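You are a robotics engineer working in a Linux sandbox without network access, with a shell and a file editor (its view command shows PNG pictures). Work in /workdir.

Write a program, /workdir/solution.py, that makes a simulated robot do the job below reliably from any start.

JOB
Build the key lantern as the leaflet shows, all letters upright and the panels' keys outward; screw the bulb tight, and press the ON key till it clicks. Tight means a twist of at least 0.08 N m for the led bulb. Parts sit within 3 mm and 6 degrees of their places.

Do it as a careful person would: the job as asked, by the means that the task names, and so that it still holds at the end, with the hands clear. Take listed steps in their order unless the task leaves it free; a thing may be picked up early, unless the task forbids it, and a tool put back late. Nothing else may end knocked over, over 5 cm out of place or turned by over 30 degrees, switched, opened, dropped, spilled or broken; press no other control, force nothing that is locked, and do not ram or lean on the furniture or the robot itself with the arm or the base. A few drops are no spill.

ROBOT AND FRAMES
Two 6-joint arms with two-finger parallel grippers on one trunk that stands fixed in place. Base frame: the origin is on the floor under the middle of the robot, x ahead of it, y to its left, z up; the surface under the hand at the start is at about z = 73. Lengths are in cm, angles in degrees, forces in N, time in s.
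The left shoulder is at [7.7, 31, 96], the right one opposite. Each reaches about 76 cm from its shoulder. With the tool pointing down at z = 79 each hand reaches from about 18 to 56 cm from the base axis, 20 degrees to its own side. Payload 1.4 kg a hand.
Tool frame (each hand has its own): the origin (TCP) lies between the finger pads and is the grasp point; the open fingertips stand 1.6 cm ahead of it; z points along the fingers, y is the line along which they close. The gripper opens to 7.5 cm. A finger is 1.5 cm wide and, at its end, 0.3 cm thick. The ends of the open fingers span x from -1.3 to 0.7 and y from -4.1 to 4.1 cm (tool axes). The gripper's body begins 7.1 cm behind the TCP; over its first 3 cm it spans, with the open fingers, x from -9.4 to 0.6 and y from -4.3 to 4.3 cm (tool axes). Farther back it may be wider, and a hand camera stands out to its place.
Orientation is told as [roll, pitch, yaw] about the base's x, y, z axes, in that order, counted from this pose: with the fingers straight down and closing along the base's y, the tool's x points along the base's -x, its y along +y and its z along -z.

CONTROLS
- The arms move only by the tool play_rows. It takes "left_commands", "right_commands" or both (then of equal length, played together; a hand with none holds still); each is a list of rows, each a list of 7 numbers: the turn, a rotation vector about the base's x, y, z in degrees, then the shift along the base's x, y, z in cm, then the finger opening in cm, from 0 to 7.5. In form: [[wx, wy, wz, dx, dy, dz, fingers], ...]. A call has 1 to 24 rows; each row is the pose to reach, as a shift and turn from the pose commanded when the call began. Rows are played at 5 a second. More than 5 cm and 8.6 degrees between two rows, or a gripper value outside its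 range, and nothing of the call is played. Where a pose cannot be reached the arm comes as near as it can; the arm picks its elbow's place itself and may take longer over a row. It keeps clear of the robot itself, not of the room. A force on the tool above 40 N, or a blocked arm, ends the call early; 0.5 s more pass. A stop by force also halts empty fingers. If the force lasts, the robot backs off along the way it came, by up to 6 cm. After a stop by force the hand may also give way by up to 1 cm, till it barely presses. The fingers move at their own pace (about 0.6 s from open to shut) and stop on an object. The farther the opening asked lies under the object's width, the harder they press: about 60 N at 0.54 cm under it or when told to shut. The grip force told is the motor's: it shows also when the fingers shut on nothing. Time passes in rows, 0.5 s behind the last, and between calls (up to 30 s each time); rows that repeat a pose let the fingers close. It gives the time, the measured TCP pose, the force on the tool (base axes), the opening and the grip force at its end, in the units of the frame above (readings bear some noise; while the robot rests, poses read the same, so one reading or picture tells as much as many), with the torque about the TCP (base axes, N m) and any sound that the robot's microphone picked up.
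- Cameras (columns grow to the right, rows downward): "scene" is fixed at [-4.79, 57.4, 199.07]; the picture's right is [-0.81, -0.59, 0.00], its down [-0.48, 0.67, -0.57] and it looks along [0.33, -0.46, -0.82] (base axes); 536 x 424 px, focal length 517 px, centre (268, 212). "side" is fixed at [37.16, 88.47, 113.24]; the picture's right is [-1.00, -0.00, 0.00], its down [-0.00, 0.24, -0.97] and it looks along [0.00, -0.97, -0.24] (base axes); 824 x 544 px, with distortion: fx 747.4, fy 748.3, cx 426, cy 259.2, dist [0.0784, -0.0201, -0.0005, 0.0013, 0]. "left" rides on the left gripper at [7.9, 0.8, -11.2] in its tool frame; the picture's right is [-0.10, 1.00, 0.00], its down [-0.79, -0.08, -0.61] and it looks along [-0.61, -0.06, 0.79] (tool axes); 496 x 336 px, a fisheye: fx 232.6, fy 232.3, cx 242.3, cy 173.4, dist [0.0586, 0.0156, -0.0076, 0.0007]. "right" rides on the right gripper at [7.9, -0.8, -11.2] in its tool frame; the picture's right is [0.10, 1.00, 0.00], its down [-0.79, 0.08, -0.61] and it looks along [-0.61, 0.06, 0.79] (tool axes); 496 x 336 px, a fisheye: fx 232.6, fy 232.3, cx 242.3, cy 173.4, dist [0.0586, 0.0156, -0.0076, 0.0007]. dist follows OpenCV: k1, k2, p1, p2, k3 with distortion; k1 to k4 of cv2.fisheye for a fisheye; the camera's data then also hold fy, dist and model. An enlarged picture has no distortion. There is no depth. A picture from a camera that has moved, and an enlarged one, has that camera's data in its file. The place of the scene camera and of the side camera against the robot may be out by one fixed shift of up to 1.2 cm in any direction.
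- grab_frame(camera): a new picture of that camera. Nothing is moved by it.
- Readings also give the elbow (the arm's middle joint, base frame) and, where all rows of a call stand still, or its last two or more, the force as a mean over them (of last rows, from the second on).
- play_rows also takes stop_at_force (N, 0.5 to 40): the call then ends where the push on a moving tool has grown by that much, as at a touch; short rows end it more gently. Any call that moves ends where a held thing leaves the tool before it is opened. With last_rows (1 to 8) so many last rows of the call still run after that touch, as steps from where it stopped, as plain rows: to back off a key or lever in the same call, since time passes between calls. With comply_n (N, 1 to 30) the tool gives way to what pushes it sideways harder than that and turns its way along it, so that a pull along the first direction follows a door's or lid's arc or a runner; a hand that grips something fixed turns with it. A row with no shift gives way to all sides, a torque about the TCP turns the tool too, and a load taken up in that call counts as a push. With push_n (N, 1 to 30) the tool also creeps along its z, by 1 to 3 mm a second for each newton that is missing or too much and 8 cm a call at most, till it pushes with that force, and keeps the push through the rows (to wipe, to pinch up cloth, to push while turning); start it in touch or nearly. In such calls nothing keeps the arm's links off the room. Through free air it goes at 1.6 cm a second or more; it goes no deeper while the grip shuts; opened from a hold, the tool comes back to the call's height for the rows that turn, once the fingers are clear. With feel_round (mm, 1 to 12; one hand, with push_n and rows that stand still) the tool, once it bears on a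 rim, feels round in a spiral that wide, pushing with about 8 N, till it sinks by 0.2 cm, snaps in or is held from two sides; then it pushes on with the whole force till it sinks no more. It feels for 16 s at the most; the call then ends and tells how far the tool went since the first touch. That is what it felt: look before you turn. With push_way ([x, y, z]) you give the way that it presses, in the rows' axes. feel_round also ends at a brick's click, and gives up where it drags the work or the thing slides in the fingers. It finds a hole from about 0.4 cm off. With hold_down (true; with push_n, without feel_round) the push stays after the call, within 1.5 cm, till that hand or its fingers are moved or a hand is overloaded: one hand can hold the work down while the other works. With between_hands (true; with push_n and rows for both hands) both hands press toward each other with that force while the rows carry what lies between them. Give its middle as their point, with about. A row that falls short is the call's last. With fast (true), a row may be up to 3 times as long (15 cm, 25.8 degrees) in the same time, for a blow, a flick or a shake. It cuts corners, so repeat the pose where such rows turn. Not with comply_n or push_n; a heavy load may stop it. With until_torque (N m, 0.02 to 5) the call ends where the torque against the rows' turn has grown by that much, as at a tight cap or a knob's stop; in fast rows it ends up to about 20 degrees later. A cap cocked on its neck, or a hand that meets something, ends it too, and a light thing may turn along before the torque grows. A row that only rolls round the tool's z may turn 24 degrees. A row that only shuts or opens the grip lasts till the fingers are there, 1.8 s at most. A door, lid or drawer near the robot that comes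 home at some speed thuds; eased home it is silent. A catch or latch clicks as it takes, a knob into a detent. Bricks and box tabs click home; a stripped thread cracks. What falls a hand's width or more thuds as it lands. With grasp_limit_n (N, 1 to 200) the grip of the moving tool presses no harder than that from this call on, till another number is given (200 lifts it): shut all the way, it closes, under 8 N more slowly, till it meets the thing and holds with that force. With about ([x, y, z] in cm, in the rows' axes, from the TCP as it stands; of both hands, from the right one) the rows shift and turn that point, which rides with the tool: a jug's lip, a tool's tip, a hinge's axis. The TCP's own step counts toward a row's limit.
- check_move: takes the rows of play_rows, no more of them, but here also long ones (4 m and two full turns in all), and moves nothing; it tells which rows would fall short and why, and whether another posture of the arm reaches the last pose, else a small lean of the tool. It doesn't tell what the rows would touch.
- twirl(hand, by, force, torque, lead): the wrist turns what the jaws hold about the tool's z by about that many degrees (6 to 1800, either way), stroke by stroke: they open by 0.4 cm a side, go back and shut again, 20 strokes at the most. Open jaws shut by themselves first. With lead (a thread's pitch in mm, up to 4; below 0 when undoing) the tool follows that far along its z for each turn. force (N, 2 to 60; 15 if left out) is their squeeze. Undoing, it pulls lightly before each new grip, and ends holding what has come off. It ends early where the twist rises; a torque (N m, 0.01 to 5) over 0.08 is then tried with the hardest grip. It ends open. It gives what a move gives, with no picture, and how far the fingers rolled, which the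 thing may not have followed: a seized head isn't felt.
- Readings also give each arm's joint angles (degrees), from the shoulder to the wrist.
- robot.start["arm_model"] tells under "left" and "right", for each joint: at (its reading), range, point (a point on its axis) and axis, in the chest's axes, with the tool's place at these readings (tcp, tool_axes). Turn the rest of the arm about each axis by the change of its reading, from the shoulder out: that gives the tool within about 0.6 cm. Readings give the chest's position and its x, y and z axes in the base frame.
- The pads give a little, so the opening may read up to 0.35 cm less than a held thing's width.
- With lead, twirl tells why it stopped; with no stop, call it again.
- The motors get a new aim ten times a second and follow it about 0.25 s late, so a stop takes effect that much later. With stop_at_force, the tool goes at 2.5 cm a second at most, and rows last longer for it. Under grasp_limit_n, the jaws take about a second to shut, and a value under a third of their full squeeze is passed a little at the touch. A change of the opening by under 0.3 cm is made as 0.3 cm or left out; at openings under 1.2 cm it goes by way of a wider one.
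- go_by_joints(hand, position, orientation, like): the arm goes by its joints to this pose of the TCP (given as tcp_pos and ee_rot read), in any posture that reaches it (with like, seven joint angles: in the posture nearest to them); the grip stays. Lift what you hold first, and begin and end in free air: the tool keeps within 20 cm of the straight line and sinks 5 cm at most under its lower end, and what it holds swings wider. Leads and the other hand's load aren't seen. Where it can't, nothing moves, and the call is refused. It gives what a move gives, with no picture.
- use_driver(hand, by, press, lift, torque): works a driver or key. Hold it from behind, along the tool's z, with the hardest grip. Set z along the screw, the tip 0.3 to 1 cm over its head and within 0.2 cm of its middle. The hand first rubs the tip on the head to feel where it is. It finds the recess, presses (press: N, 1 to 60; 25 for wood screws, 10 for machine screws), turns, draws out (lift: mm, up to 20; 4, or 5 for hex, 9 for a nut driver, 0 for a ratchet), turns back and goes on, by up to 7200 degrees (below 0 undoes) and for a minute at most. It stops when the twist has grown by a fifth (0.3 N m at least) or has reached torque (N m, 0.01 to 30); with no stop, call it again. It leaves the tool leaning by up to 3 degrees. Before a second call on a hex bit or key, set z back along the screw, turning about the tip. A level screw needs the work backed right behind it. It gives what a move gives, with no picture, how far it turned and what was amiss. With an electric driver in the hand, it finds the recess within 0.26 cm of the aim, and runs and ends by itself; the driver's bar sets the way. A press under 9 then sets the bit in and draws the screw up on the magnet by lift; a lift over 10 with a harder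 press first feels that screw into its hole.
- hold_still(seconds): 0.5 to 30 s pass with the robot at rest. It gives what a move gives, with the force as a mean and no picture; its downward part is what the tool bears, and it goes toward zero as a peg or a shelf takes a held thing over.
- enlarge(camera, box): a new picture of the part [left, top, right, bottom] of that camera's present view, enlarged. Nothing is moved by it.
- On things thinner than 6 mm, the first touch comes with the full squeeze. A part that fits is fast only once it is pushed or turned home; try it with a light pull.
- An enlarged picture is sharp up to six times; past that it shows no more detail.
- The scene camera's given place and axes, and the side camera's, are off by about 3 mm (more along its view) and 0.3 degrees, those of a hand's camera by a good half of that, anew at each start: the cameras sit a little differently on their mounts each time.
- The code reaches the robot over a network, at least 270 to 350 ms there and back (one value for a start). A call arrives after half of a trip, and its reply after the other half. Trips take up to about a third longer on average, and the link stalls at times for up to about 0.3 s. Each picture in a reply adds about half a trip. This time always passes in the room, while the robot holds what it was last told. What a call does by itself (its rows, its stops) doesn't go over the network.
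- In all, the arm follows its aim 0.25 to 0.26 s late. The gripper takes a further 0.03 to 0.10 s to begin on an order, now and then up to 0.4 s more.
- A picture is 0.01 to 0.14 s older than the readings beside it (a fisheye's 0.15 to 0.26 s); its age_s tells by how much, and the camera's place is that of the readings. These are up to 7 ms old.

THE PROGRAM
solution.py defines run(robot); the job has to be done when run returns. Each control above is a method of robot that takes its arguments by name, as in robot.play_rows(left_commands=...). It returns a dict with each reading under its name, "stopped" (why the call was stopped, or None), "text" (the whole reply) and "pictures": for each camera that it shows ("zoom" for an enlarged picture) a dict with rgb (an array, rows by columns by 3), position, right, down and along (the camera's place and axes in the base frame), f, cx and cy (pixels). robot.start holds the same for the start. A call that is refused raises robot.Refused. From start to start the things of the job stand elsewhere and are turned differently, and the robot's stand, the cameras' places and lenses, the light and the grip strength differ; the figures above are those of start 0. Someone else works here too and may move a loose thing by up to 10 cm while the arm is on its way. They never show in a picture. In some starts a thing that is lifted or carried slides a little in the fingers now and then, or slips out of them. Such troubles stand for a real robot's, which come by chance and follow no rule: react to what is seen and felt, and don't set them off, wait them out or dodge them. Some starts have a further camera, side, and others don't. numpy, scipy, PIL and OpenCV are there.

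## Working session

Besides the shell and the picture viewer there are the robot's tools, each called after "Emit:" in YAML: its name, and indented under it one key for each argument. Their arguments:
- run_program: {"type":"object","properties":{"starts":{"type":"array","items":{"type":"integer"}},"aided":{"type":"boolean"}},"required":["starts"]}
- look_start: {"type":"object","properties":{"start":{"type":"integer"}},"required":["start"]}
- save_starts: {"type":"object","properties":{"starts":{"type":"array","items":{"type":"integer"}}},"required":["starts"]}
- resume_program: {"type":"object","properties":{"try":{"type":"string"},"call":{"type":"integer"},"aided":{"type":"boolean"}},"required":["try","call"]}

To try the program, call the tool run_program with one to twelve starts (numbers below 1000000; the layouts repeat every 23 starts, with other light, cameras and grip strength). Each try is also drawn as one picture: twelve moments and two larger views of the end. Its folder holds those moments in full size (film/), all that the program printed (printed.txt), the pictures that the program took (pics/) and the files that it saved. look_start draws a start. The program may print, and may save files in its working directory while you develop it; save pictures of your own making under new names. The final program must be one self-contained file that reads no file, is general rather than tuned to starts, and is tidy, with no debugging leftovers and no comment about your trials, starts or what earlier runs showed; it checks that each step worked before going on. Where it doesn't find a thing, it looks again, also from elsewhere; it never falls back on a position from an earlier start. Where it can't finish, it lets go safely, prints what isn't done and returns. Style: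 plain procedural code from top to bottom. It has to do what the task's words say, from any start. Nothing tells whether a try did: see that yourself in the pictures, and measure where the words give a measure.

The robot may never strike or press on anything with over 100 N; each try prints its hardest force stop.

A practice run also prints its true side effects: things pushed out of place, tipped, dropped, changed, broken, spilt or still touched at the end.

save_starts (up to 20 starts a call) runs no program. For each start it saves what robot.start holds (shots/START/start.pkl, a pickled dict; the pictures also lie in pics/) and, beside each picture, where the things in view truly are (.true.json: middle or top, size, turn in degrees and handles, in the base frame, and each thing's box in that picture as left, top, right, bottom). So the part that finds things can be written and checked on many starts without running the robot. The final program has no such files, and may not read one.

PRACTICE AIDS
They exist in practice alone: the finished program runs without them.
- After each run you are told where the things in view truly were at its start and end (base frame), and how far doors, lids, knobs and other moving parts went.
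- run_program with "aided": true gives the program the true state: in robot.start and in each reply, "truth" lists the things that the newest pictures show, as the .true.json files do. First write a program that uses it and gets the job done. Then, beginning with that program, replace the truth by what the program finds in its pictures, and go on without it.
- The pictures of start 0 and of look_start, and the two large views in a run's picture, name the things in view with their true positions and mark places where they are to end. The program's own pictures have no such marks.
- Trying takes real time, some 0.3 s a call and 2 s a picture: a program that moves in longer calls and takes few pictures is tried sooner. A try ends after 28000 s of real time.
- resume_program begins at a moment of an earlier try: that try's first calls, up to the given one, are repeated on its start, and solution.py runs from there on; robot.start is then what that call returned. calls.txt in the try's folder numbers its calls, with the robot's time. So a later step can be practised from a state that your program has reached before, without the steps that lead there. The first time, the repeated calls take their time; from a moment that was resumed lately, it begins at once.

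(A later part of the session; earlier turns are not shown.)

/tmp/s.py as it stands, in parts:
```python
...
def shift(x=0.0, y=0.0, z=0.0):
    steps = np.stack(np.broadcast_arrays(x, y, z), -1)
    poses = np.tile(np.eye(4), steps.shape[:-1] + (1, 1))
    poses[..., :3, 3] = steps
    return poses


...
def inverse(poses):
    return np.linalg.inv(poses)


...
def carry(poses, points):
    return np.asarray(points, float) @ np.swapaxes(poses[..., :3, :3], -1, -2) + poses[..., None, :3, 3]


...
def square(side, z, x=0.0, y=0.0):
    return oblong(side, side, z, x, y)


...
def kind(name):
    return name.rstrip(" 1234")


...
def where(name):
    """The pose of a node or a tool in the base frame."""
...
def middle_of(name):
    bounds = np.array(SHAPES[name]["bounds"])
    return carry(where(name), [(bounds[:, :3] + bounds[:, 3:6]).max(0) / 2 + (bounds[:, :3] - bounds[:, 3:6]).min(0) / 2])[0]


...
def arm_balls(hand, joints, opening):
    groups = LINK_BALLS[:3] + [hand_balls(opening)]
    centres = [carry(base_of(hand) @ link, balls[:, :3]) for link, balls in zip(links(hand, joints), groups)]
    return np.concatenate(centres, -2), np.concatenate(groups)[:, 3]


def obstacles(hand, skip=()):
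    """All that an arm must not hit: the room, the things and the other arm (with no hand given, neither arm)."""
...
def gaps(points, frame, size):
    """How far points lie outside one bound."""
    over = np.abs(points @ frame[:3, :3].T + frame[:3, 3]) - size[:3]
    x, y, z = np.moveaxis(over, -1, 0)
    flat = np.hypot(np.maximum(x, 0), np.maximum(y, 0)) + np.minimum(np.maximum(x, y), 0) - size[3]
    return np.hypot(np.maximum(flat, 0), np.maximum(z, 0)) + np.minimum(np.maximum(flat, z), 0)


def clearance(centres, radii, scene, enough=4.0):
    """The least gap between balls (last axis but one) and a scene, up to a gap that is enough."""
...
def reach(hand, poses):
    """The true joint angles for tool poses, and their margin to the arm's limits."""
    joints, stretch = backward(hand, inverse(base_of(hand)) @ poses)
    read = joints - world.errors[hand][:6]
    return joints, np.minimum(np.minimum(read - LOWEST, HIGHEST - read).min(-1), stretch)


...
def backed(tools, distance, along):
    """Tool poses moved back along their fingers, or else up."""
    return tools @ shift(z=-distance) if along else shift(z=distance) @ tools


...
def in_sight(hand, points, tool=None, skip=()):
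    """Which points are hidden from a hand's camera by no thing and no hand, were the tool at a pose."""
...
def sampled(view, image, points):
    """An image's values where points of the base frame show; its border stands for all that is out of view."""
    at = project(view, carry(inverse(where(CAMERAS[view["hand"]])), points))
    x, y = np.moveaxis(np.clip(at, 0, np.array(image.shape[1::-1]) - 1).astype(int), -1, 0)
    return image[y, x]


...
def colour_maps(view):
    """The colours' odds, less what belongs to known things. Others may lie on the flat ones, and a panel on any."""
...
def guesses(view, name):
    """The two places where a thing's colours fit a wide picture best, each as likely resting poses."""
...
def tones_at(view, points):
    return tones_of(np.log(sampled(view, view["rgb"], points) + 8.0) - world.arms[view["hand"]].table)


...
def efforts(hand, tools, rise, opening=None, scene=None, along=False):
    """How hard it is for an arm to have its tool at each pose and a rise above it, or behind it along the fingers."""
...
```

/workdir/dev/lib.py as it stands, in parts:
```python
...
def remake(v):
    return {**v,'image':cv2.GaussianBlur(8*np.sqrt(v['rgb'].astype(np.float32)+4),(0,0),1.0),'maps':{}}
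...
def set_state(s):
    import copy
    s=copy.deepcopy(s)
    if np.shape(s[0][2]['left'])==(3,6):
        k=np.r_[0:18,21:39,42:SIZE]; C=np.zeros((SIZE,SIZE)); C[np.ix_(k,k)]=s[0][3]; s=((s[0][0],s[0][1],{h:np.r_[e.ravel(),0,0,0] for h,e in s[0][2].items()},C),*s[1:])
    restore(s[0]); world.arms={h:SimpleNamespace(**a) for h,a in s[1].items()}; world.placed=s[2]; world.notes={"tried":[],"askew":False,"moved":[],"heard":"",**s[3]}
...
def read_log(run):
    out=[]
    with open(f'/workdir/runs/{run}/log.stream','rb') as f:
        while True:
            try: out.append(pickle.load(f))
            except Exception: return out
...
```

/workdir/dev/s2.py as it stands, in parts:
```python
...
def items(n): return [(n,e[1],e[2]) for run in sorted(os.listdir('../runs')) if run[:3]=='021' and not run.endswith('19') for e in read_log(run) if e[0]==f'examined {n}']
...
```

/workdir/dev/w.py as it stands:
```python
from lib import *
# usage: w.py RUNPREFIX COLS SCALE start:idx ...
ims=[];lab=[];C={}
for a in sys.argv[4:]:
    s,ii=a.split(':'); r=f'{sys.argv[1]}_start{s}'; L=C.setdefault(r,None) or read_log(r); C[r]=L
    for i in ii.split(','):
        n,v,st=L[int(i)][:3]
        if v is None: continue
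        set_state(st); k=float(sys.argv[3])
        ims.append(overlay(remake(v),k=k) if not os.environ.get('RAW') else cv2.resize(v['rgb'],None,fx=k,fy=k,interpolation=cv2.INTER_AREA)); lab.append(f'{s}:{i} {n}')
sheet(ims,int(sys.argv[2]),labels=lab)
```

View /workdir/m.png

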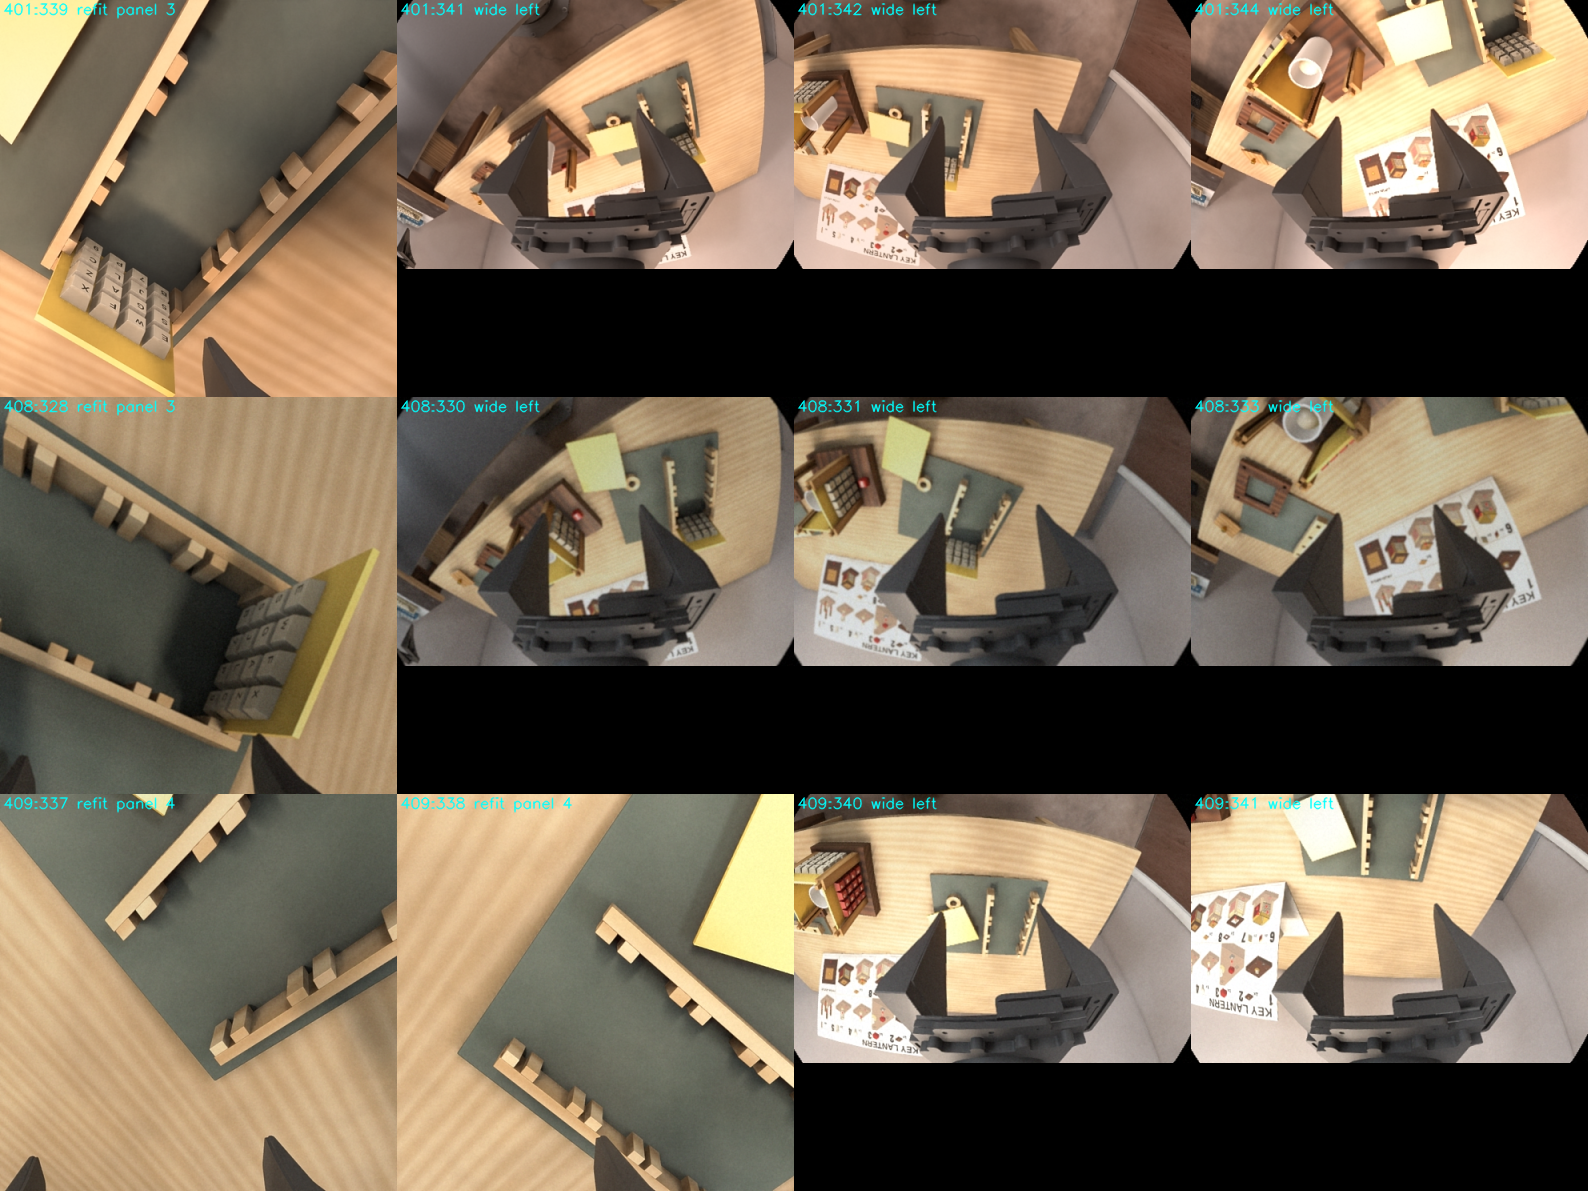

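```bash
cd /workdir/dev; cat > z.py <<'E'
from lib import *
import lib
lib.report=lambda *a,**k:None
for s,n,idx in ((401,'panel 3',range(341,349)),(408,'panel 3',range(330,338)),(409,'panel 4',range(339,347))):
    L=read_log(f'043_start{s}'); T=[t for e in L[idx[0]:idx[-1]] for t in (e[5] or []) if 'key panel' in t['name'] and t['tilt']>40][0]; print(s,T)
    for i in idx:
        set_state(L[i][2]); v=remake(L[i][1]); m=colour_maps(v); p=np.array(T['centre'])+square(3,.7)
        vis=in_sight(v['hand'],p).mean()
        if vis: print(i,vis,'rgb',sampled(v,v['rgb'],p).mean(0),'table',np.exp(world.arms[v['hand']].table)-8,'tones',tones_at(v,p).mean(0),{k:round(float(sampled(v,x,p).mean()),2) for k,x in v['colours'].items() if sampled(v,x,p).mean()>.03},sampled(v,m['yellow'],p).mean(),len(guesses(v,n)))
E
python3 z.py
```

```text
401 {'name': 'red key panel', 'centre': [48.4, 10.4, 74.8], 'size': [9.1, 1.4, 11.0], 'yaw': 164.0, 'tilt': 89, 'foot_top_z': [73.8, 75.8]}
341 1.0 rgb [255.   240.75 165.75] table [250. 196. 145.] tones [-0.18 -0.07  0.2 ] {} 0.0038985203 0
342 1.0 rgb [255.   232.5  164.25] table [244. 191. 143.] tones [-0.15 -0.06  0.19] {'table': 0.09} 0.00907082 0
343 1.0 rgb [254.75 248.75 170.25] table [254. 209. 154.] tones [-0.17 -0.07  0.17] {} 0.008722313 0
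344 1.0 rgb [254.75 254.75 241.25] table [254. 220. 165.] tones [-0.14  0.22  0.14] {'white': 0.95} 9.23505e-09 0
346 0.5 rgb [221.   211.75 147.75] table [250. 214. 163.] tones [-0.08 -0.12 -0.08] {'white': 0.22, 'yellow': 0.06, 'beech': 0.07, 'brass': 0.18} 0.064113274 0
347 0.5 rgb [215.75 186.75 114.5 ] table [250. 217. 166.] tones [ 0.03 -0.22 -0.19] {} 0.0 0
348 1.0 rgb [241.25 223.75 143.5 ] table [235.  198.5 149. ] tones [-0.08 -0.15  0.11] {'yellow': 0.17, 'beech': 0.15} 0.17070714 0
408 {'name': 'red key panel', 'centre': [29.5, 17.3, 74.6], 'size': [9.1, 1.4, 11.0], 'yaw': -109.0, 'tilt': 89, 'foot_top_z': [72.7, 76.4]}
330 1.0 rgb [195.25 197.25 138.25] table [184. 160. 124.] tones [-0.14 -0.1   0.2 ] {'table': 0.03, 'yellow': 0.04} 0.037265092 0
331 1.0 rgb [206.25 208.25 142.75] table [198. 176. 137.] tones [-0.12 -0.12  0.16] {'yellow': 0.12} 0.12404707 0
332 1.0 rgb [160.5 152.5 126. ] table [201. 177. 136.] tones [-0.09  0.08 -0.16] {'gray': 0.05} 0.0 0
333 1.0 rgb [120.5   97.    79.25] table [194. 171. 133.] tones [ 0.08  0.06 -0.59] {'gray': 0.06} 0.0 0
334 1.0 rgb [254.5  254.75 192.  ] table [272.76 234.   184.  ] tones [-0.15 -0.04  0.08] {'table': 0.5} 0.007855379 0
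335 1.0 rgb [254.25 254.25 195.5 ] table [274.22 235.   185.  ] tones [-0.15 -0.02  0.08] {'table': 0.17} 0.00027999395 0
337 0.75 rgb [227.25 216.   153.75] table [272.76 236.   184.  ] tones [-0.05 -0.17 -0.15] {'table': 0.39, 'brass': 0.25} 0.0010013412 0
409 {'name': 'cream key panel', 'centre': [48.6, 27.8, 74.8], 'size': [9.1, 1.4, 11.0], 'yaw': -68.0, 'tilt': 87, 'foot_top_z': [73.9, 75.7]}
339 1.0 rgb [254. 252. 169.] table [249. 219. 170.] tones [-0.12 -0.14  0.14] {'yellow': 0.2} 0.1996023 0
340 1.0 rgb [254.75 253.75 203.75] table [250. 222. 174.] tones [-0.11  0.02  0.13] {'table': 0.49, 'white': 0.29} 0.0015551106 0
341 1.0 rgb [252.75 253.   243.  ] table [251. 225. 177.] tones [-0.11  0.19  0.11] {'white': 0.96} 8.547502e-08 0
342 1.0 rgb [240.75 238.75 167.75] table [235. 205. 158.] tones [-0.12 -0.09  0.15] {} 0.0 0
345 1.0 rgb [254.75 254.5  215.  ] table [277.15 241.5  187.  ] tones [-0.13  0.08  0.05] {} 0.0 0
346 1.0 rgb [254.5  254.5  220.25] table [290.31 252.   196.  ] tones [-0.14  0.1   0.01] {'table': 0.22, 'white': 0.35, 'green': 0.37} 8.82996e-05 0
```

```bash
cd /workdir; sed -n '280,327p' runs/043_start402/log.txt | cut -c1-120 | grep -v "round\|doubt\|swings\|second\|sunk"; echo; sed -n '276,296p' runs/043_start407/log.txt | cut -c1-120| grep -v "round\|doubt\|swings\|second\|sunk"; echo;  sed -n '230,272p' runs/043_start405/log.txt | cut -c1-120
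```

```text
279 c489 t=986 TROUBLE panel 2 INJECTED drop
280 c492 t=991 refit panel 2 [  0.5   12.   -59.29 -26.28   6.48]
281 c494 t=994 refit panel 2 [ 0.86  1.   34.92 30.11 31.8 ]
282 c498 t=1006 identify plinth [  0.77 185.33   0.  ]
283 c501 t=1016 refit panel 2 [ 0.73  1.   54.9  51.23 42.17]
284 c501 t=1016 plan panel 2 ('left', 47, 23, 15)
286 c505 t=1024 refit panel 2 [ 0.9   1.   37.82 34.64 32.16]
287 c507 t=1027 refit panel 2 [ 0.9   1.   36.52 34.34 25.64]
288 c511 t=1034 closed panel 2 [ 0.34  0.21 -0.05  0.3   0.26 -0.08 -0.26]
289 c513 t=1036 refit panel 2 [ 0.92  1.   29.4  27.36 25.88]
290 c513 t=1036 onward panel 2 23.0
291 c513 t=1036 regrip panel 2 [ 47.76  26.25  73.93 -19.07  21.57  15.21  40.  ]
292 c513 t=1036 crowded  [ 0.06 -0.11  2.06]
294 c517 t=1045 refit panel 2 [ 0.89  1.   27.57 25.63 24.55]
295 c522 t=1056 closed panel 2 [ 0.31 -0.3  -0.07 -0.2  -0.07 -0.47 -0.  ]
296 c524 t=1058 refit panel 2 [ 0.89  1.   30.85 28.34 27.1 ]
297 c526 t=1065 refit panel 2 [ 0.84  1.   27.52 26.13 24.64]
302 c530 t=1076 refit panel 2 [ 0.84  1.   27.28 25.74 24.51]
303 c534 t=1081 refit panel 2 [ 0.86  1.   28.86 26.96 25.72]
304 c536 t=1085 hover panel 2 [ 0.01 -0.11 12.81 -0.11  0.01  0.05]
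305 c537 t=1089 landed panel 2 [ 0.08  0.04 10.49  0.06 -0.15 -0.03]
306 c538 t=1089 refit panel 2 [ 0.88  1.   27.6  25.42 24.27]
307 c538 t=1089 seen panel 2 [ 0.14  0.04 10.42  0.07 -0.2   0.2 ]
312 c546 t=1103 refit panel 2 [ 0.93  1.   11.71 10.5   7.4 ]
313 c546 t=1103 left panel 2 [ 0.03 -0.02  0.06  0.14 -0.31  0.17]
314 c546 t=1103 DONE panel 2 
315 c546 t=1103 plan panel 3 ('left', 25, 18, 25)
317 c549 t=1110 refit panel 3 [  0.18   1.   -32.77 -34.02 -57.64]
318 c549 t=1110 TROUBLE panel 3 the panel 3 is not as it was
319 c552 t=1119 identify plinth [  0.74 197.44   0.  ]
320 c556 t=1130 refit panel 3 [  0.3   12.   -49.56 -53.4  -32.27]
321 c558 t=1135 refit panel 3 [  0.27   1.   -16.49 -20.26 -33.74]
322 c561 t=1142 wide left 
323 c562 t=1142 identify panel 3 [ 0.82 22.53  0.  ]
324 c564 t=1148 identify panel 3 [ 0.79 17.34  1.  ]
325 c566 t=1154 refit panel 3 [ 0.83  4.   18.38 19.47 15.55]
326 c566 t=1154 rescue panel 3 ('right', 44, 21, 63, np.float64(7.5), array([5.37, 0.  , 5.5 ]))

275 c473 t=902 TROUBLE panel 2 INJECTED drop
276 c476 t=906 refit panel 2 [  0.53  12.   -52.98 -42.87  12.55]
277 c478 t=909 refit panel 2 [ 0.73  4.   45.98 46.71 43.34]
278 c480 t=915 identify plinth [  0.83 181.41   0.  ]
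279 c482 t=920 refit panel 2 [ 0.76  1.   57.12 53.8  51.65]
280 c482 t=920 plan panel 2 ('left', 25, 17, 25)
282 c486 t=926 refit panel 2 [ 0.89  1.   37.2  34.24 32.78]
283 c488 t=929 refit panel 2 [ 0.9   1.   37.41 34.94 33.48]
284 c490 t=933 closed panel 2 [ 0.32  0.14  0.05  0.05 -0.11  0.02  0.04]
285 c492 t=935 refit panel 2 [ 0.93  1.   24.44 22.63 21.56]
286 c492 t=935 onward panel 2 8.0
287 c492 t=935 crowded  [ 0.02 -0.17  0.87]
288 c494 t=942 refit panel 2 [ 0.93  1.   31.96 29.32 27.87]
290 c494 t=942 crowded  [0.1  4.   3.05]
294 c497 t=952 crowded  [0.1  2.99 4.  ]
295 c500 t=962 refit panel 2 [ 0.94  1.   32.55 30.32 28.99]

229 c400 t=802 TROUBLE post 3 INJECTED drop
230 c403 t=807 refit post 3 [  0.95  12.   -31.74 -31.41  23.59]
231 c405 t=811 refit post 3 [ 0.82  1.   24.91 22.2  18.88]
232 c407 t=815 identify post board [  0.84 142.61   0.  ]
233 c409 t=819 identify plinth [  0.8  101.08   0.  ]
234 c411 t=824 refit post 3 [ 0.9   1.   17.81 12.26  9.08]
235 c411 t=824 plan post 3 ('right', 15, 10, 24)
236 c414 t=833 round post board [ 0.76  0.79 83.29]
237 c415 t=833 refit post 3 [ 0.92  4.   24.25 32.52 30.07]
238 c418 t=837 refit post 3 [ 0.94 12.   26.54 26.43 30.37]
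239 c422 t=844 closed post 3 [ 1.73  0.06 -0.1  -0.04  0.08  0.21  0.12]
240 c424 t=846 refit post 3 [ 0.87  1.   36.92 34.89 35.18]
241 c424 t=846 onward post 3 5.0
242 c426 t=851 refit post 3 [ 0.89  1.   42.91 40.21 38.54]
243 c430 t=855 refit post 3 [ 0.88  1.   41.95 39.44 37.7 ]
244 c432 t=859 hover post 3 [-0.05  0.    2.42  0.06  0.06  0.03]
245 c433 t=862 landed post 3 [-0.12 -0.02  1.72  0.05  0.1   0.06]
246 c434 t=862 refit post 3 [ 0.89  1.   42.23 39.52 37.9 ]
247 c434 t=862 seen post 3 [ 0.07 -0.04  1.74  0.15 -0.2  -0.17]
248 c435 t=865 nudged post 3 [ 0.01  0.06  0.83  0.01  0.25 -0.08]
249 c436 t=865 refit post 3 [ 0.9   1.   41.85 36.18 37.56]
250 c436 t=865 seen post 3 [ 0.   -0.01  0.84 -0.07  0.25 -0.12]
251 c437 t=868 sunk post 3 [-0.11 -0.14 -0.18 -0.23  0.33 -0.16]
252 c441 t=873 refit post 3 [ 0.92  1.   44.15 41.48 41.3 ]
253 c441 t=873 left post 3 [ 0.06 -0.01 -0.01  0.16 -0.3   0.95]
254 c441 t=873 DONE post 3 
255 c441 t=873 plan post 4 ('right', 10, 5, 24)
256 c443 t=879 round post board [  0.76   0.37 -17.73]
257 c444 t=879 refit post 4 [  0.09   4.   -48.14 -34.13 -35.17]
258 c444 t=879 TROUBLE post 4 the post 4 is not as it was
259 c447 t=884 identify post board [ 0.53 17.95  0.  ]
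260 c449 t=889 identify post board [0.46 2.36 0.  ]
261 c451 t=889 identify post board [0.46 1.67 0.  ]
262 c453 t=895 wide right 
263 c454 t=895 identify post board [  0.35 -20.37   0.  ]
264 c456 t=899 wide right 
265 c457 t=899 identify post board [ 0.67 29.51  0.  ]
266 c459 t=904 wide right 
267 c460 t=904 identify post board [ 0.42 -6.97  0.  ]
268 c462 t=910 wide right 
269 c466 t=922 wide left 
270 c468 t=925 wide left 
271 c470 t=929 wide left 
```

```bash
cd /workdir/dev; sed -n '189,215p' ../runs/043_start400/log.txt | cut -c1-110;  sed -n '314,335p' ../runs/043_start410/log.txt | cut -c1-110; sed -n '200,214p' ../runs/043_start401/log.txt | cut -c1-110; sed -n '301,314p' ../runs/043_start411/log.txt | cut -c1-110; sed -n '228,242p' ../runs/043_start403/log.txt | cut -c1-110
```

```text
188 c322 t=626 TROUBLE post 1 INJECTED drop
189 c325 t=630 refit post 1 [  0.8   12.   -30.05 -36.2    5.01]
190 c327 t=635 refit post 1 [ 0.88  1.   12.34 12.26  9.14]
191 c331 t=644 wide right 
192 c332 t=644 identify post 1 [ 0.94 46.63  0.  ]
193 c334 t=649 identify post 1 [ 0.87 55.35  0.  ]
194 c336 t=654 refit post 1 [  0.17  12.   -37.31 -29.85 -25.34]
195 c338 t=657 identify plinth [ 0.77 61.37  0.  ]
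196 c340 t=662 identify post 1 [0.46 0.76 0.  ]
197 c342 t=668 identify post 1 [ 0.82 43.59  0.  ]
198 c344 t=673 refit post 1 [ 0.7   1.   24.17 22.42 21.14]
199 c344 t=673 TROUBLE post 1 no hand can get at the post 1
200 c346 t=677 identify plinth [ 0.83 74.78  0.  ]
201 c349 t=682 TROUBLE post 1 the right arm was stopped: out of reach
202 c351 t=684 identify plinth [ 0.85 77.77  0.  ]
203 c353 t=689 identify post 1 [ 0.44 -0.72  0.  ]
204 c355 t=695 identify post 1 [ 0.89 42.06  0.  ]
205 c357 t=700 refit post 1 [ 0.62  4.   18.38 18.7  13.6 ]
206 c357 t=700 TROUBLE post 1 no hand can get at the post 1
207 c359 t=704 identify plinth [ 0.73 55.56  0.  ]
208 c361 t=709 identify post 1 [ 0.6  11.66  0.  ]
209 c363 t=714 identify post 1 [ 0.63 10.69  0.  ]
210 c366 t=718 wide right 
211 c367 t=718 identify post 1 [ 0.94 47.04  0.  ]
212 c369 t=723 identify post 1 [ 0.89 58.18  0.  ]
213 c372 t=729 TROUBLE post 1 the right arm was stopped: out of reach
313 c534 t=1038 TROUBLE panel 1 INJECTED drop
314 c538 t=1049 refit panel 1 [  0.33  12.   -47.94 -65.48 -27.15]
315 c540 t=1054 refit panel 1 [ 0.93 12.   -1.18  0.97 32.63]
316 c543 t=1060 wide left 
317 c545 t=1064 wide left 
318 c547 t=1068 wide left 
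319 c549 t=1072 wide left 
320 c553 t=1082 wide right 
321 c555 t=1086 wide right 
322 c557 t=1090 wide right 
323 c559 t=1094 wide right 
324 c560 t=1094 identify panel 1 [ 0.78 16.51  0.  ]
325 c563 t=1105 identify panel 1 [ 0.76 19.28  0.  ]
326 c565 t=1110 refit panel 1 [ 0.97  1.   32.09 29.89 13.17]
327 c568 t=1118 identify plinth [  0.73 141.67   0.  ]
328 c571 t=1127 identify panel 1 [ 0.95 30.43  0.  ]
329 c573 t=1131 refit panel 1 [ 0.84  1.   23.81 21.93 19.73]
330 c573 t=1131 TROUBLE panel 1 no hand can get at the panel 1
331 c576 t=1139 identify plinth [  0.73 141.71   0.  ]
332 c579 t=1148 identify panel 1 [ 0.92 29.01  0.  ]
333 c581 t=1153 refit panel 1 [ 0.95  1.   30.71 28.28 27.01]
334 c581 t=1153 TROUBLE panel 1 no hand can get at the panel 1
199 c364 t=725 refit post 2 [  0.17   4.   -20.95 -19.   -19.43]
200 c366 t=729 identify plinth [ 0.78 93.82  0.  ]
201 c368 t=733 identify post 2 [  0.13 -17.77   0.  ]
202 c370 t=738 identify post 2 [  0.17 -15.8    0.  ]
203 c372 t=738 identify post 2 [ 0.85 52.79  0.  ]
204 c374 t=744 identify post 2 [ 0.71 21.9   0.  ]
205 c376 t=748 refit post 2 [0.62 4.   3.67 8.98 3.95]
206 c376 t=748 TROUBLE post 2 no hand can get at the post 2
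207 c378 t=752 identify plinth [ 0.76 87.77  0.  ]
208 c380 t=756 identify post 2 [ 0.64 11.24  0.  ]
209 c382 t=760 identify post 2 [ 0.57 10.55  0.  ]
210 c384 t=760 identify post 2 [ 0.78 44.53  0.  ]
211 c386 t=766 identify post 2 [ 0.85 45.87  0.  ]
212 c388 t=771 refit post 2 [ 0.87  1.   40.16 37.73 36.2 ]
213 c388 t=771 rescue post 2 ('right', 13, 0, 1, np.float64(3.2), array([0.8, 0. , 1.2]))
300 c490 t=958 refit panel 2 [  0.41  12.   -54.55 -45.35  -9.86]
301 c492 t=963 refit panel 2 [ 0.74 12.   -2.35  4.14 17.53]
302 c496 t=972 wide left 
303 c497 t=972 identify panel 2 [ 0.79 18.21  0.  ]
304 c499 t=977 identify panel 2 [ 0.83 23.22  0.  ]
305 c501 t=981 refit panel 2 [ 0.89  1.   22.99 21.25 20.19]
306 c503 t=986 identify plinth [  0.85 175.26   0.  ]
307 c505 t=991 identify panel 2 [ 0.92 28.78  0.  ]
308 c507 t=995 refit panel 2 [ 0.96  1.   31.43 29.27 27.97]
309 c507 t=995 TROUBLE panel 2 no hand can get at the panel 2
310 c509 t=1001 identify plinth [  0.82 141.32   0.  ]
311 c511 t=1006 identify panel 2 [ 0.97 31.54  0.  ]
312 c513 t=1011 refit panel 2 [ 0.88  1.   26.59 24.66 23.48]
313 c513 t=1011 rescue panel 2 ('left', 110, 17, 68, np.float64(7.5), array([-3.4 ,  0.  , -0.89]))
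227 c392 t=756 refit post 4 [  0.44   4.   -39.24  -1.51 -11.24]
228 c394 t=759 refit post 4 [ 0.66  4.    6.63 16.2  12.7 ]
229 c397 t=764 wide right 
230 c398 t=764 identify post 4 [0.99 3.51 0.  ]
231 c399 t=764 identify post 4 [ 0.87 14.14  0.  ]
232 c402 t=774 identify post 4 [ 0.86 22.22  0.  ]
233 c404 t=780 refit post 4 [ 0.81  1.   17.44 15.55 14.75]
234 c406 t=783 identify plinth [  0.75 106.44   0.  ]
235 c408 t=787 identify post 4 [ 0.94 35.87  0.  ]
236 c410 t=792 refit post 4 [ 0.79  1.   14.76 13.3  12.51]
237 c410 t=792 TROUBLE post 4 no hand can get at the post 4
238 c412 t=795 identify plinth [  0.8  147.99   0.  ]
239 c414 t=799 identify post 4 [ 0.93 33.64  0.  ]
240 c416 t=802 refit post 4 [ 0.82  1.   15.45 13.64 12.84]
241 c416 t=802 TROUBLE post 4 no hand can get at the post 4
```

```bash
cd /workdir/dev; python3 w.py 043 5 0.62 400:192,193,194,197,198 410:324,325,326,328,329 401:199,203,204,205,212 411:307,308,311,312 403:235
```

```text
(no output)
```

View /workdir/m.png

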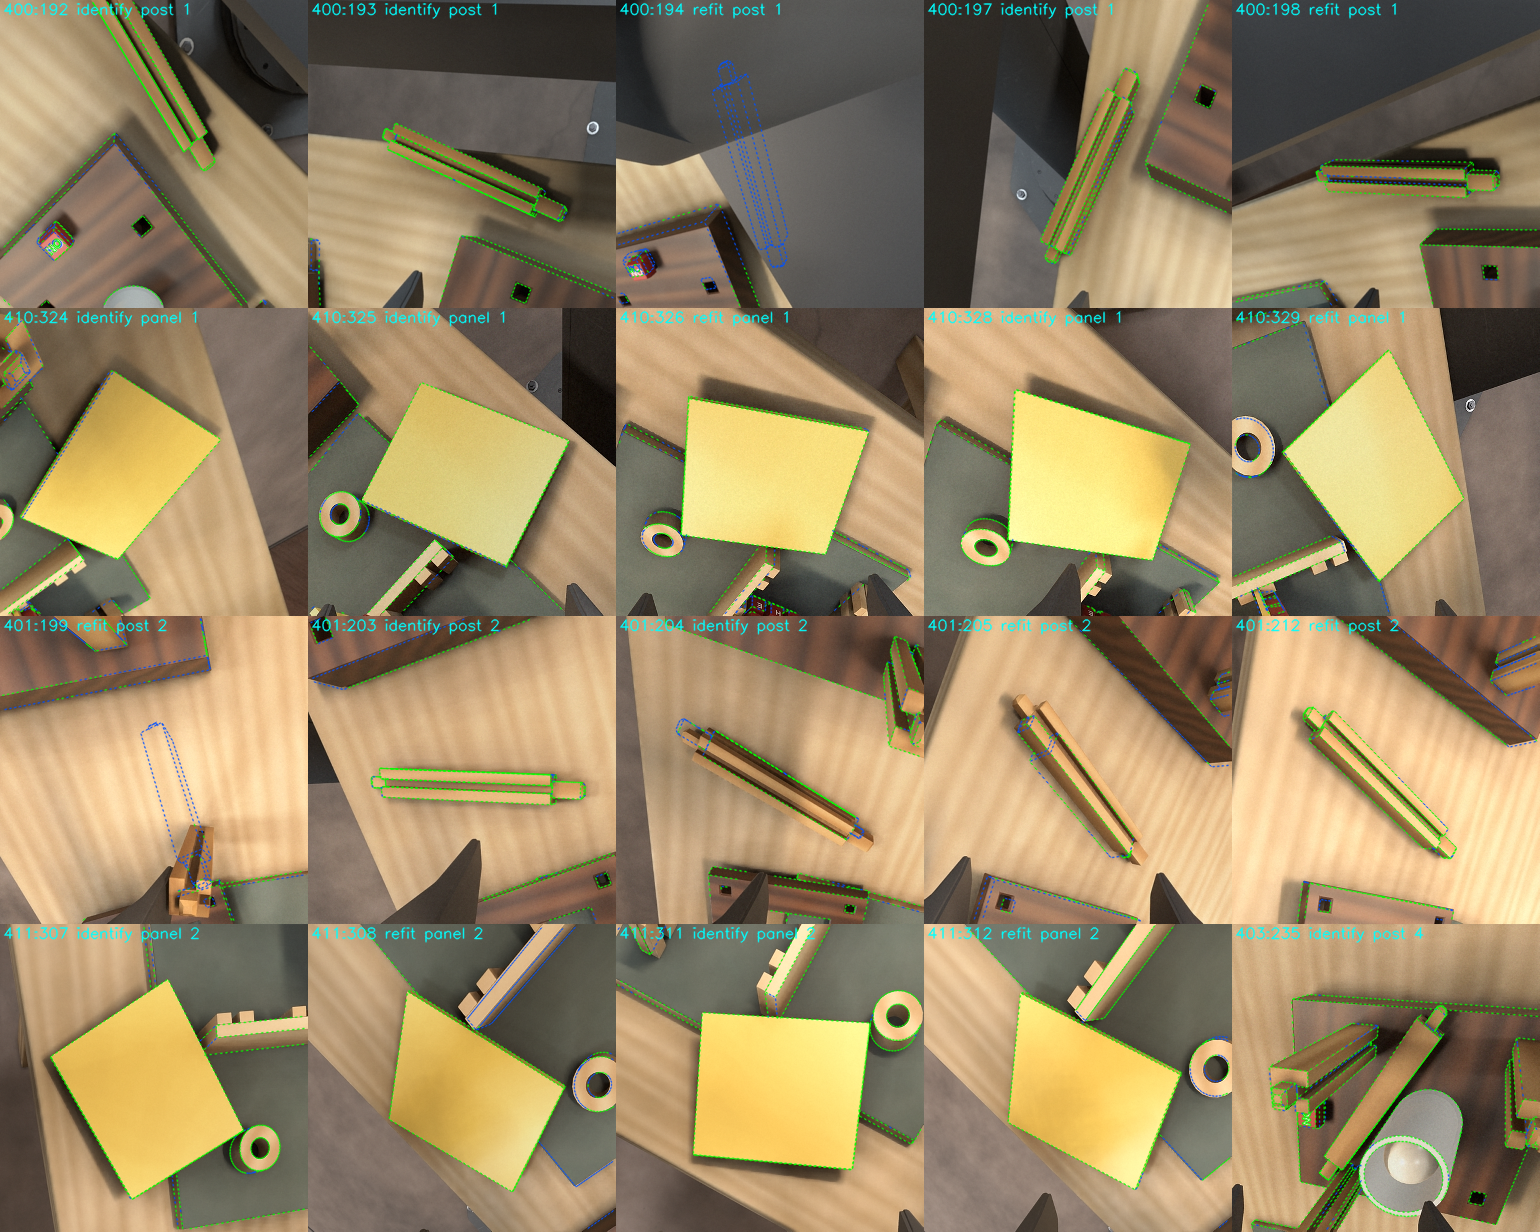

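```bash
cd /workdir/dev; cat > z.py <<'E'
from lib import *
import lib
lib.report=lambda *a,**k:None
for s,i,n in ((410,330,'panel 1'),(411,309,'panel 2'),(400,199,'post 1'),(400,206,'post 1'),(403,237,'post 4')):
    L=read_log(f'043_start{s}'); set_state(L[i][2]); g=RESCUES[kind(n)]; scene=obstacles(None,[n]); tools=where(n)@g.tools
    print(s,n,'mid',middle_of(n),'axes',where(n)[:3,:3].T.round(2).tolist(),[ (t['centre'],t['tilt'],t['foot_top_z']) for t in L[i][5] if kind(n) in t['name'] and t['tilt']>30])
    raising=tools[:,2,3]>(where(n)@g.poses)[:,2,3]-.4
    for h in HANDS:
        j,m=reach(h,tools); j2,m2=reach(h,backed(tools,4,True)); ok=raising&(m>2)&(m2>2)&(tools[:,2,2]<.4)
        lifts=np.isfinite(efforts(h,shift(z=1)@tools,5,along=True))
        room=np.full(len(tools),-9.); who={}
        for o in np.unique(g.openings):
            k=ok&(g.openings==o)
            if k.any():
                c,r=arm_balls(h,j[k],o); c=c+(0,0,.2); room[k]=clearance(c,r*1.12,scene,1.5)
        print('  ',h,len(tools),'reach',ok.sum(),'lift',(ok&lifts).sum(),'room',(ok&lifts&(room>.05)).sum())
        for b in np.argsort(-np.where(ok&lifts,room,-9))[:3]:
            c,r=arm_balls(h,j[b],g.openings[b]); c=c+(0,0,.2); d=np.array([gaps(c,f,z)-r*1.12 for f,z in zip(*scene)]); o,k=np.unravel_index(d.argmin(),d.shape)
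            print('      room %.2f'%room[b],'margin %.0f'%m[b],'grip',g.poses[b,:3,3],'open %.1f'%g.openings[b],'dir',tools[b,:3,2],'obst',o,inverse(scene[0][o])[:3,3],'ball',carry(inverse(shift(z=.2)@tools[b]),[c[k]])[0],r[k])
E
python3 z.py
```

```text
410 panel 1 mid [30.99 10.14 74.33] axes [[-0.93, -0.33, -0.12], [-0.13, -0.01, 0.99], [-0.33, 0.94, -0.04]] [([31.0, 10.1, 74.3], 93, [72.7, 75.9])]
   left 1872 reach 139 lift 131 room 0
      room -0.77 margin 10 grip [-5.37  0.    7.2 ] open 7.5 dir [-0.58 -0.59 -0.57] obst 13 [44.83 23.12 75.49] ball [-8.2 -5.1 -5. ] 1.35
      room -0.94 margin 21 grip [-1.7   0.   11.82] open 7.5 dir [ 0.01 -0.92 -0.39] obst 13 [44.83 23.12 75.49] ball [-8.2  5.1 -5. ] 1.35
      room -0.99 margin 27 grip [-1.7   0.   11.82] open 7.5 dir [ 0.01 -0.87 -0.49] obst 13 [44.83 23.12 75.49] ball [-8.2  5.1 -5. ] 1.35
   right 1872 reach 110 lift 108 room 0
      room -1.00 margin 38 grip [ 0.    0.   -0.75] open 7.5 dir [-0.22  0.81 -0.54] obst 36 [44.09 -6.56 81.84] ball [ -4.4    0.   -16.63] 4.0
      room -1.28 margin 39 grip [ 1.7   0.   -0.75] open 7.5 dir [-0.22  0.81 -0.54] obst 5 [38.76 -9.55 74.78] ball [-0.7 -5.1 -5. ] 1.35
      room -1.34 margin 20 grip [-1.7   0.   -0.82] open 7.5 dir [-0.56  0.7  -0.45] obst 39 [34.09 -5.77 81.96] ball [  9.   -0.  -12.5] 2.6
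411 panel 2 mid [36.27 29.06 74.23] axes [[-0.92, -0.38, -0.12], [-0.13, -0.0, 0.99], [-0.37, 0.93, -0.05]] [([36.4, 29.0, 74.3], 93, [72.7, 76.0])]
   left 1872 reach 141 lift 124 room 2
      room 0.12 margin 27 grip [-3.4   0.   11.89] open 7.5 dir [ 0.68 -0.62 -0.4 ] obst 12 [50.09 31.88 73.39] ball [-0.28  3.93  1.42] 0.18
      room 0.11 margin 19 grip [-3.4   0.   11.89] open 7.5 dir [ 0.68 -0.67 -0.3 ] obst 12 [50.09 31.88 73.39] ball [-0.28  3.93  1.42] 0.18
      room 0.02 margin 3 grip [ 3.4   0.   11.89] open 7.5 dir [ 0.05 -0.92 -0.38] obst 0 [60.  0. 63.] ball [-0.5 -4.9 -3.6] 1.15
   right 1872 reach 189 lift 183 room 0
      room -0.90 margin 32 grip [ 3.4   0.   -0.83] open 7.5 dir [ 0.4   0.85 -0.35] obst 5 [42.69  7.42 74.85] ball [-3.2 -5.1 -5. ] 1.35
      room -1.48 margin 23 grip [ 3.4   0.   -0.83] open 7.5 dir [ 0.37  0.89 -0.27] obst 16 [42.26 14.32 77.53] ball [-8.2 -5.1 -5. ] 1.35
      room -1.56 margin 35 grip [ 1.7   0.   -0.83] open 7.5 dir [ 0.4   0.85 -0.35] obst 39 [37.55 10.55 82.  ] ball [ -4.4  -0.  -13. ] 3.3
400 post 1 mid [ 20.13 -20.46  73.91] axes [[0.96, -0.28, -0.01], [0.01, -0.0, 1.0], [-0.28, -0.96, 0.0]] [([20.4, -20.6, 73.9], 90, [73.0, 74.8])]
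   left 10584 reach 873 lift 856 room 0
      room -0.45 margin 54 grip [0.   1.48 1.2 ] open 3.5 dir [-0.32 -0.64 -0.69] obst 1 [ 0.  0. 43.] ball [-8.2  -3.08 -5.  ] 1.35
      room -0.50 margin 55 grip [0.   1.18 1.2 ] open 3.5 dir [-0.32 -0.64 -0.69] obst 1 [ 0.  0. 43.] ball [-8.2  -3.07 -5.  ] 1.35
      room -0.52 margin 38 grip [0.   1.59 2.65] open 3.6 dir [-0.39 -0.41 -0.83] obst 5 [ 33.11 -13.14  74.77] ball [-0.2   2.68 -2.2 ] 0.87
   right 10584 reach 3417 lift 3232 room 0
      room -0.38 margin 36 grip [0.   1.45 1.2 ] open 3.5 dir [-0.17  0.05 -0.98] obst 1 [ 0.  0. 43.] ball [-0.7   3.08 -5.  ] 1.35
      room -0.40 margin 29 grip [0.   1.58 1.2 ] open 3.6 dir [-0.21  0.33 -0.92] obst 5 [ 33.11 -13.14  74.77] ball [-0.2  -2.68 -2.2 ] 0.87
      room -0.43 margin 36 grip [0.   1.15 1.2 ] open 3.5 dir [-0.17  0.05 -0.98] obst 1 [ 0.  0. 43.] ball [-0.7   3.07 -5.  ] 1.35
400 post 1 mid [ 20.02 -20.68  73.98] axes [[-0.06, 0.03, 1.0], [-0.96, 0.27, -0.06], [-0.28, -0.96, 0.02]] [([20.4, -20.6, 73.9], 90, [73.0, 74.8])]
   left 10584 reach 854 lift 848 room 0
      room -0.48 margin 52 grip [1.48 0.   2.65] open 3.6 dir [-0.36 -0.65 -0.68] obst 5 [ 33.04 -13.16  74.82] ball [-0.2   2.68 -2.2 ] 0.87
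      room -0.48 margin 52 grip [1.18 0.   2.65] open 3.6 dir [-0.36 -0.65 -0.68] obst 1 [ 0.  0. 43.] ball [-8.2  -3.16 -5.  ] 1.35
      room -0.53 margin 52 grip [1.18 0.   1.2 ] open 3.6 dir [-0.36 -0.65 -0.68] obst 5 [ 33.04 -13.16  74.82] ball [  9.    0.  -12.5] 2.6
   right 10584 reach 3464 lift 3282 room 0
      room -0.37 margin 38 grip [1.45 0.   1.2 ] open 3.6 dir [-0.23  0.05 -0.97] obst 5 [ 33.04 -13.16  74.82] ball [-3.3  -2.68 -2.2 ] 0.87
      room -0.58 margin 28 grip [1.58 0.   4.1 ] open 3.8 dir [-0.26  0.33 -0.91] obst 1 [ 0.  0. 43.] ball [-0.5   3.05 -3.6 ] 1.15
      room -0.58 margin 35 grip [1.45 0.   2.65] open 3.6 dir [-0.23  0.05 -0.97] obst 1 [ 0.  0. 43.] ball [-0.7   3.16 -5.  ] 1.35
403 post 4 mid [39.11 -5.06 77.2 ] axes [[-0.78, 0.63, 0.02], [-0.02, 0.01, -1.0], [-0.63, -0.78, 0.01]] [([38.9, -5.0, 77.1], 90, [76.2, 78.0])]
   left 10584 reach 2127 lift 2052 room 0
      room -0.09 margin 19 grip [-0.   -1.45  9.9 ] open 3.2 dir [-0.02  0.01 -1.  ] obst 30 [39.67 -9.12 81.92] ball [-0.5   2.75 -3.6 ] 1.15
      room -0.09 margin 20 grip [-0.   -1.15  9.9 ] open 3.2 dir [-0.02  0.01 -1.  ] obst 30 [39.67 -9.12 81.92] ball [-0.5   2.75 -3.6 ] 1.15
      room -0.09 margin 20 grip [-0.  -0.8  9.9] open 3.2 dir [-0.02  0.01 -1.  ] obst 30 [39.67 -9.12 81.92] ball [-0.5   2.75 -3.6 ] 1.15
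   right 10584 reach 1229 lift 1169 room 0
      room -0.44 margin 52 grip [-0.   -1.59  2.65] open 3.8 dir [ 0.03  0.61 -0.79] obst 16 [43.89 -4.7  77.46] ball [-0.6  -2.28 -0.  ] 0.38
      room -0.46 margin 42 grip [-0.   -1.28  4.1 ] open 4.0 dir [-0.24  0.52 -0.82] obst 5 [37.03 -3.64 74.84] ball [ 0.48 -2.17  1.42] 0.18
      room -0.47 margin 46 grip [-0.   -1.58  4.1 ] open 3.8 dir [-0.15  0.45 -0.88] obst 36 [41.21  0.82 81.9 ] ball [-5.5   3.05 -3.6 ] 1.15
```

```bash
cd /workdir/dev; sed -n '47,132p' ../runs/043_start410/log.txt | cut -c1-130 | grep -v "round \|identify plinth"
```

```text
 47 c92 t=187 DONE plinth 
 48 c92 t=187 plan keycap ('right', 158, 147, 35)
 49 c92 t=187 crowded  [0.   4.   0.21]
 50 c96 t=196 refit keycap [0.79 1.   7.36 5.96 5.64]
 51 c96 t=196 letters keycap [2.2 0.3]
 52 c100 t=201 refit keycap [ 0.44 12.   -6.16 -6.15 -1.09]
 53 c100 t=201 letters keycap [-4.49 89.35]
 54 c100 t=201 TROUBLE keycap the keycap is not as it was
 55 c100 t=201 crowded  [0.   0.35 4.  ]
 58 c108 t=225 identify keycap [0.65 5.55 1.  ]
 59 c110 t=229 identify keycap [0.92 7.39 1.  ]
 60 c110 t=229 plan keycap ('right', 257, 35, 29)
 61 c110 t=229 crowded  [0.   3.55 1.11]
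 63 c114 t=243 refit keycap [0.65 1.   3.72 3.14 3.23]
 64 c114 t=243 letters keycap [ 0.02 90.55]
 65 c116 t=245 refit keycap [0.74 4.   4.52 4.79 3.07]
 66 c116 t=245 letters keycap [0.   0.91]
 67 c119 t=251 closed keycap [ 1.72  0.02 -0.09  0.02  0.06  0.14  0.23]
 68 c121 t=252 refit keycap [0.73 1.   2.97 2.39 2.13]
 69 c121 t=252 onward keycap inf
 70 c121 t=252 stopover keycap [ 37.27 -47.2   75.34 219.49]
 74 c124 t=259 refit keycap [0.8  1.   3.57 2.78 2.45]
 75 c133 t=273 identify keycap [0.76 6.47 1.  ]
 76 c135 t=279 identify keycap [0.71 4.87 1.  ]
 77 c137 t=284 identify keycap [0.75 8.01 1.  ]
 78 c137 t=284 left keycap [ -0.38  45.43  -1.35  54.67 -80.89  52.03]
 79 c137 t=284 plan keycap ('right', 111, 14, 21)
 82 c141 t=296 refit keycap [ 0.12 12.   -8.17 -8.34 -7.43]
 83 c141 t=296 letters keycap [ -7.04 179.53]
 84 c141 t=296 TROUBLE keycap the keycap is not as it was
 87 c148 t=311 identify keycap [0.5 1.1 0. ]
 88 c150 t=317 identify keycap [0.49 1.03 0.  ]
 89 c152 t=317 identify keycap [0.84 7.03 1.  ]
 90 c154 t=326 identify keycap [0.79 5.74 1.  ]
 91 c154 t=326 plan keycap ('right', 213, 9, 2)
 93 c158 t=334 refit keycap [ 0.69 12.   -0.16 -0.72  3.43]
 94 c158 t=334 letters keycap [0.   0.84]
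 95 c158 t=334 TROUBLE keycap the keycap is not as it was
 98 c165 t=350 identify keycap [0.8  6.67 1.  ]
 99 c167 t=356 identify keycap [0.76 6.27 1.  ]
100 c169 t=362 identify keycap [0.76 7.48 1.  ]
101 c169 t=362 plan keycap ('right', 138, 48, 30)
104 c173 t=376 refit keycap [0.68 1.   6.14 5.22 4.76]
105 c173 t=376 letters keycap [  2.92 179.64]
106 c173 t=376 TROUBLE keycap the keycap is not as it was
108 c178 t=387 identify keycap [0.77 6.68 1.  ]
109 c178 t=387 plan keycap ('right', 158, 68, 30)
112 c182 t=396 refit keycap [0.7  1.   6.58 5.8  5.2 ]
113 c182 t=396 letters keycap [  3.2  179.72]
114 c182 t=396 TROUBLE keycap the keycap is not as it was
116 c187 t=407 identify keycap [0.79 6.08 1.  ]
117 c189 t=413 identify keycap [0.78 7.67 1.  ]
118 c189 t=413 plan keycap ('right', 171, 72, 29)
122 c193 t=422 refit keycap [0.74 1.   7.54 6.98 6.56]
123 c193 t=422 letters keycap [2.88 1.18]
124 c195 t=425 refit keycap [0.76 1.   8.16 7.34 6.44]
125 c195 t=425 letters keycap [2.62 0.56]
126 c197 t=429 closed keycap [ 1.72 -0.12 -0.19  0.06  0.41  0.01 -0.16]
127 c199 t=430 refit keycap [0.81 1.   5.76 4.9  4.56]
128 c199 t=430 onward keycap inf
129 c199 t=430 stopover keycap [ 38.76 -50.42  74.69 100.43]
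131 c203 t=439 refit keycap [0.76 1.   5.   4.19 3.9 ]
```

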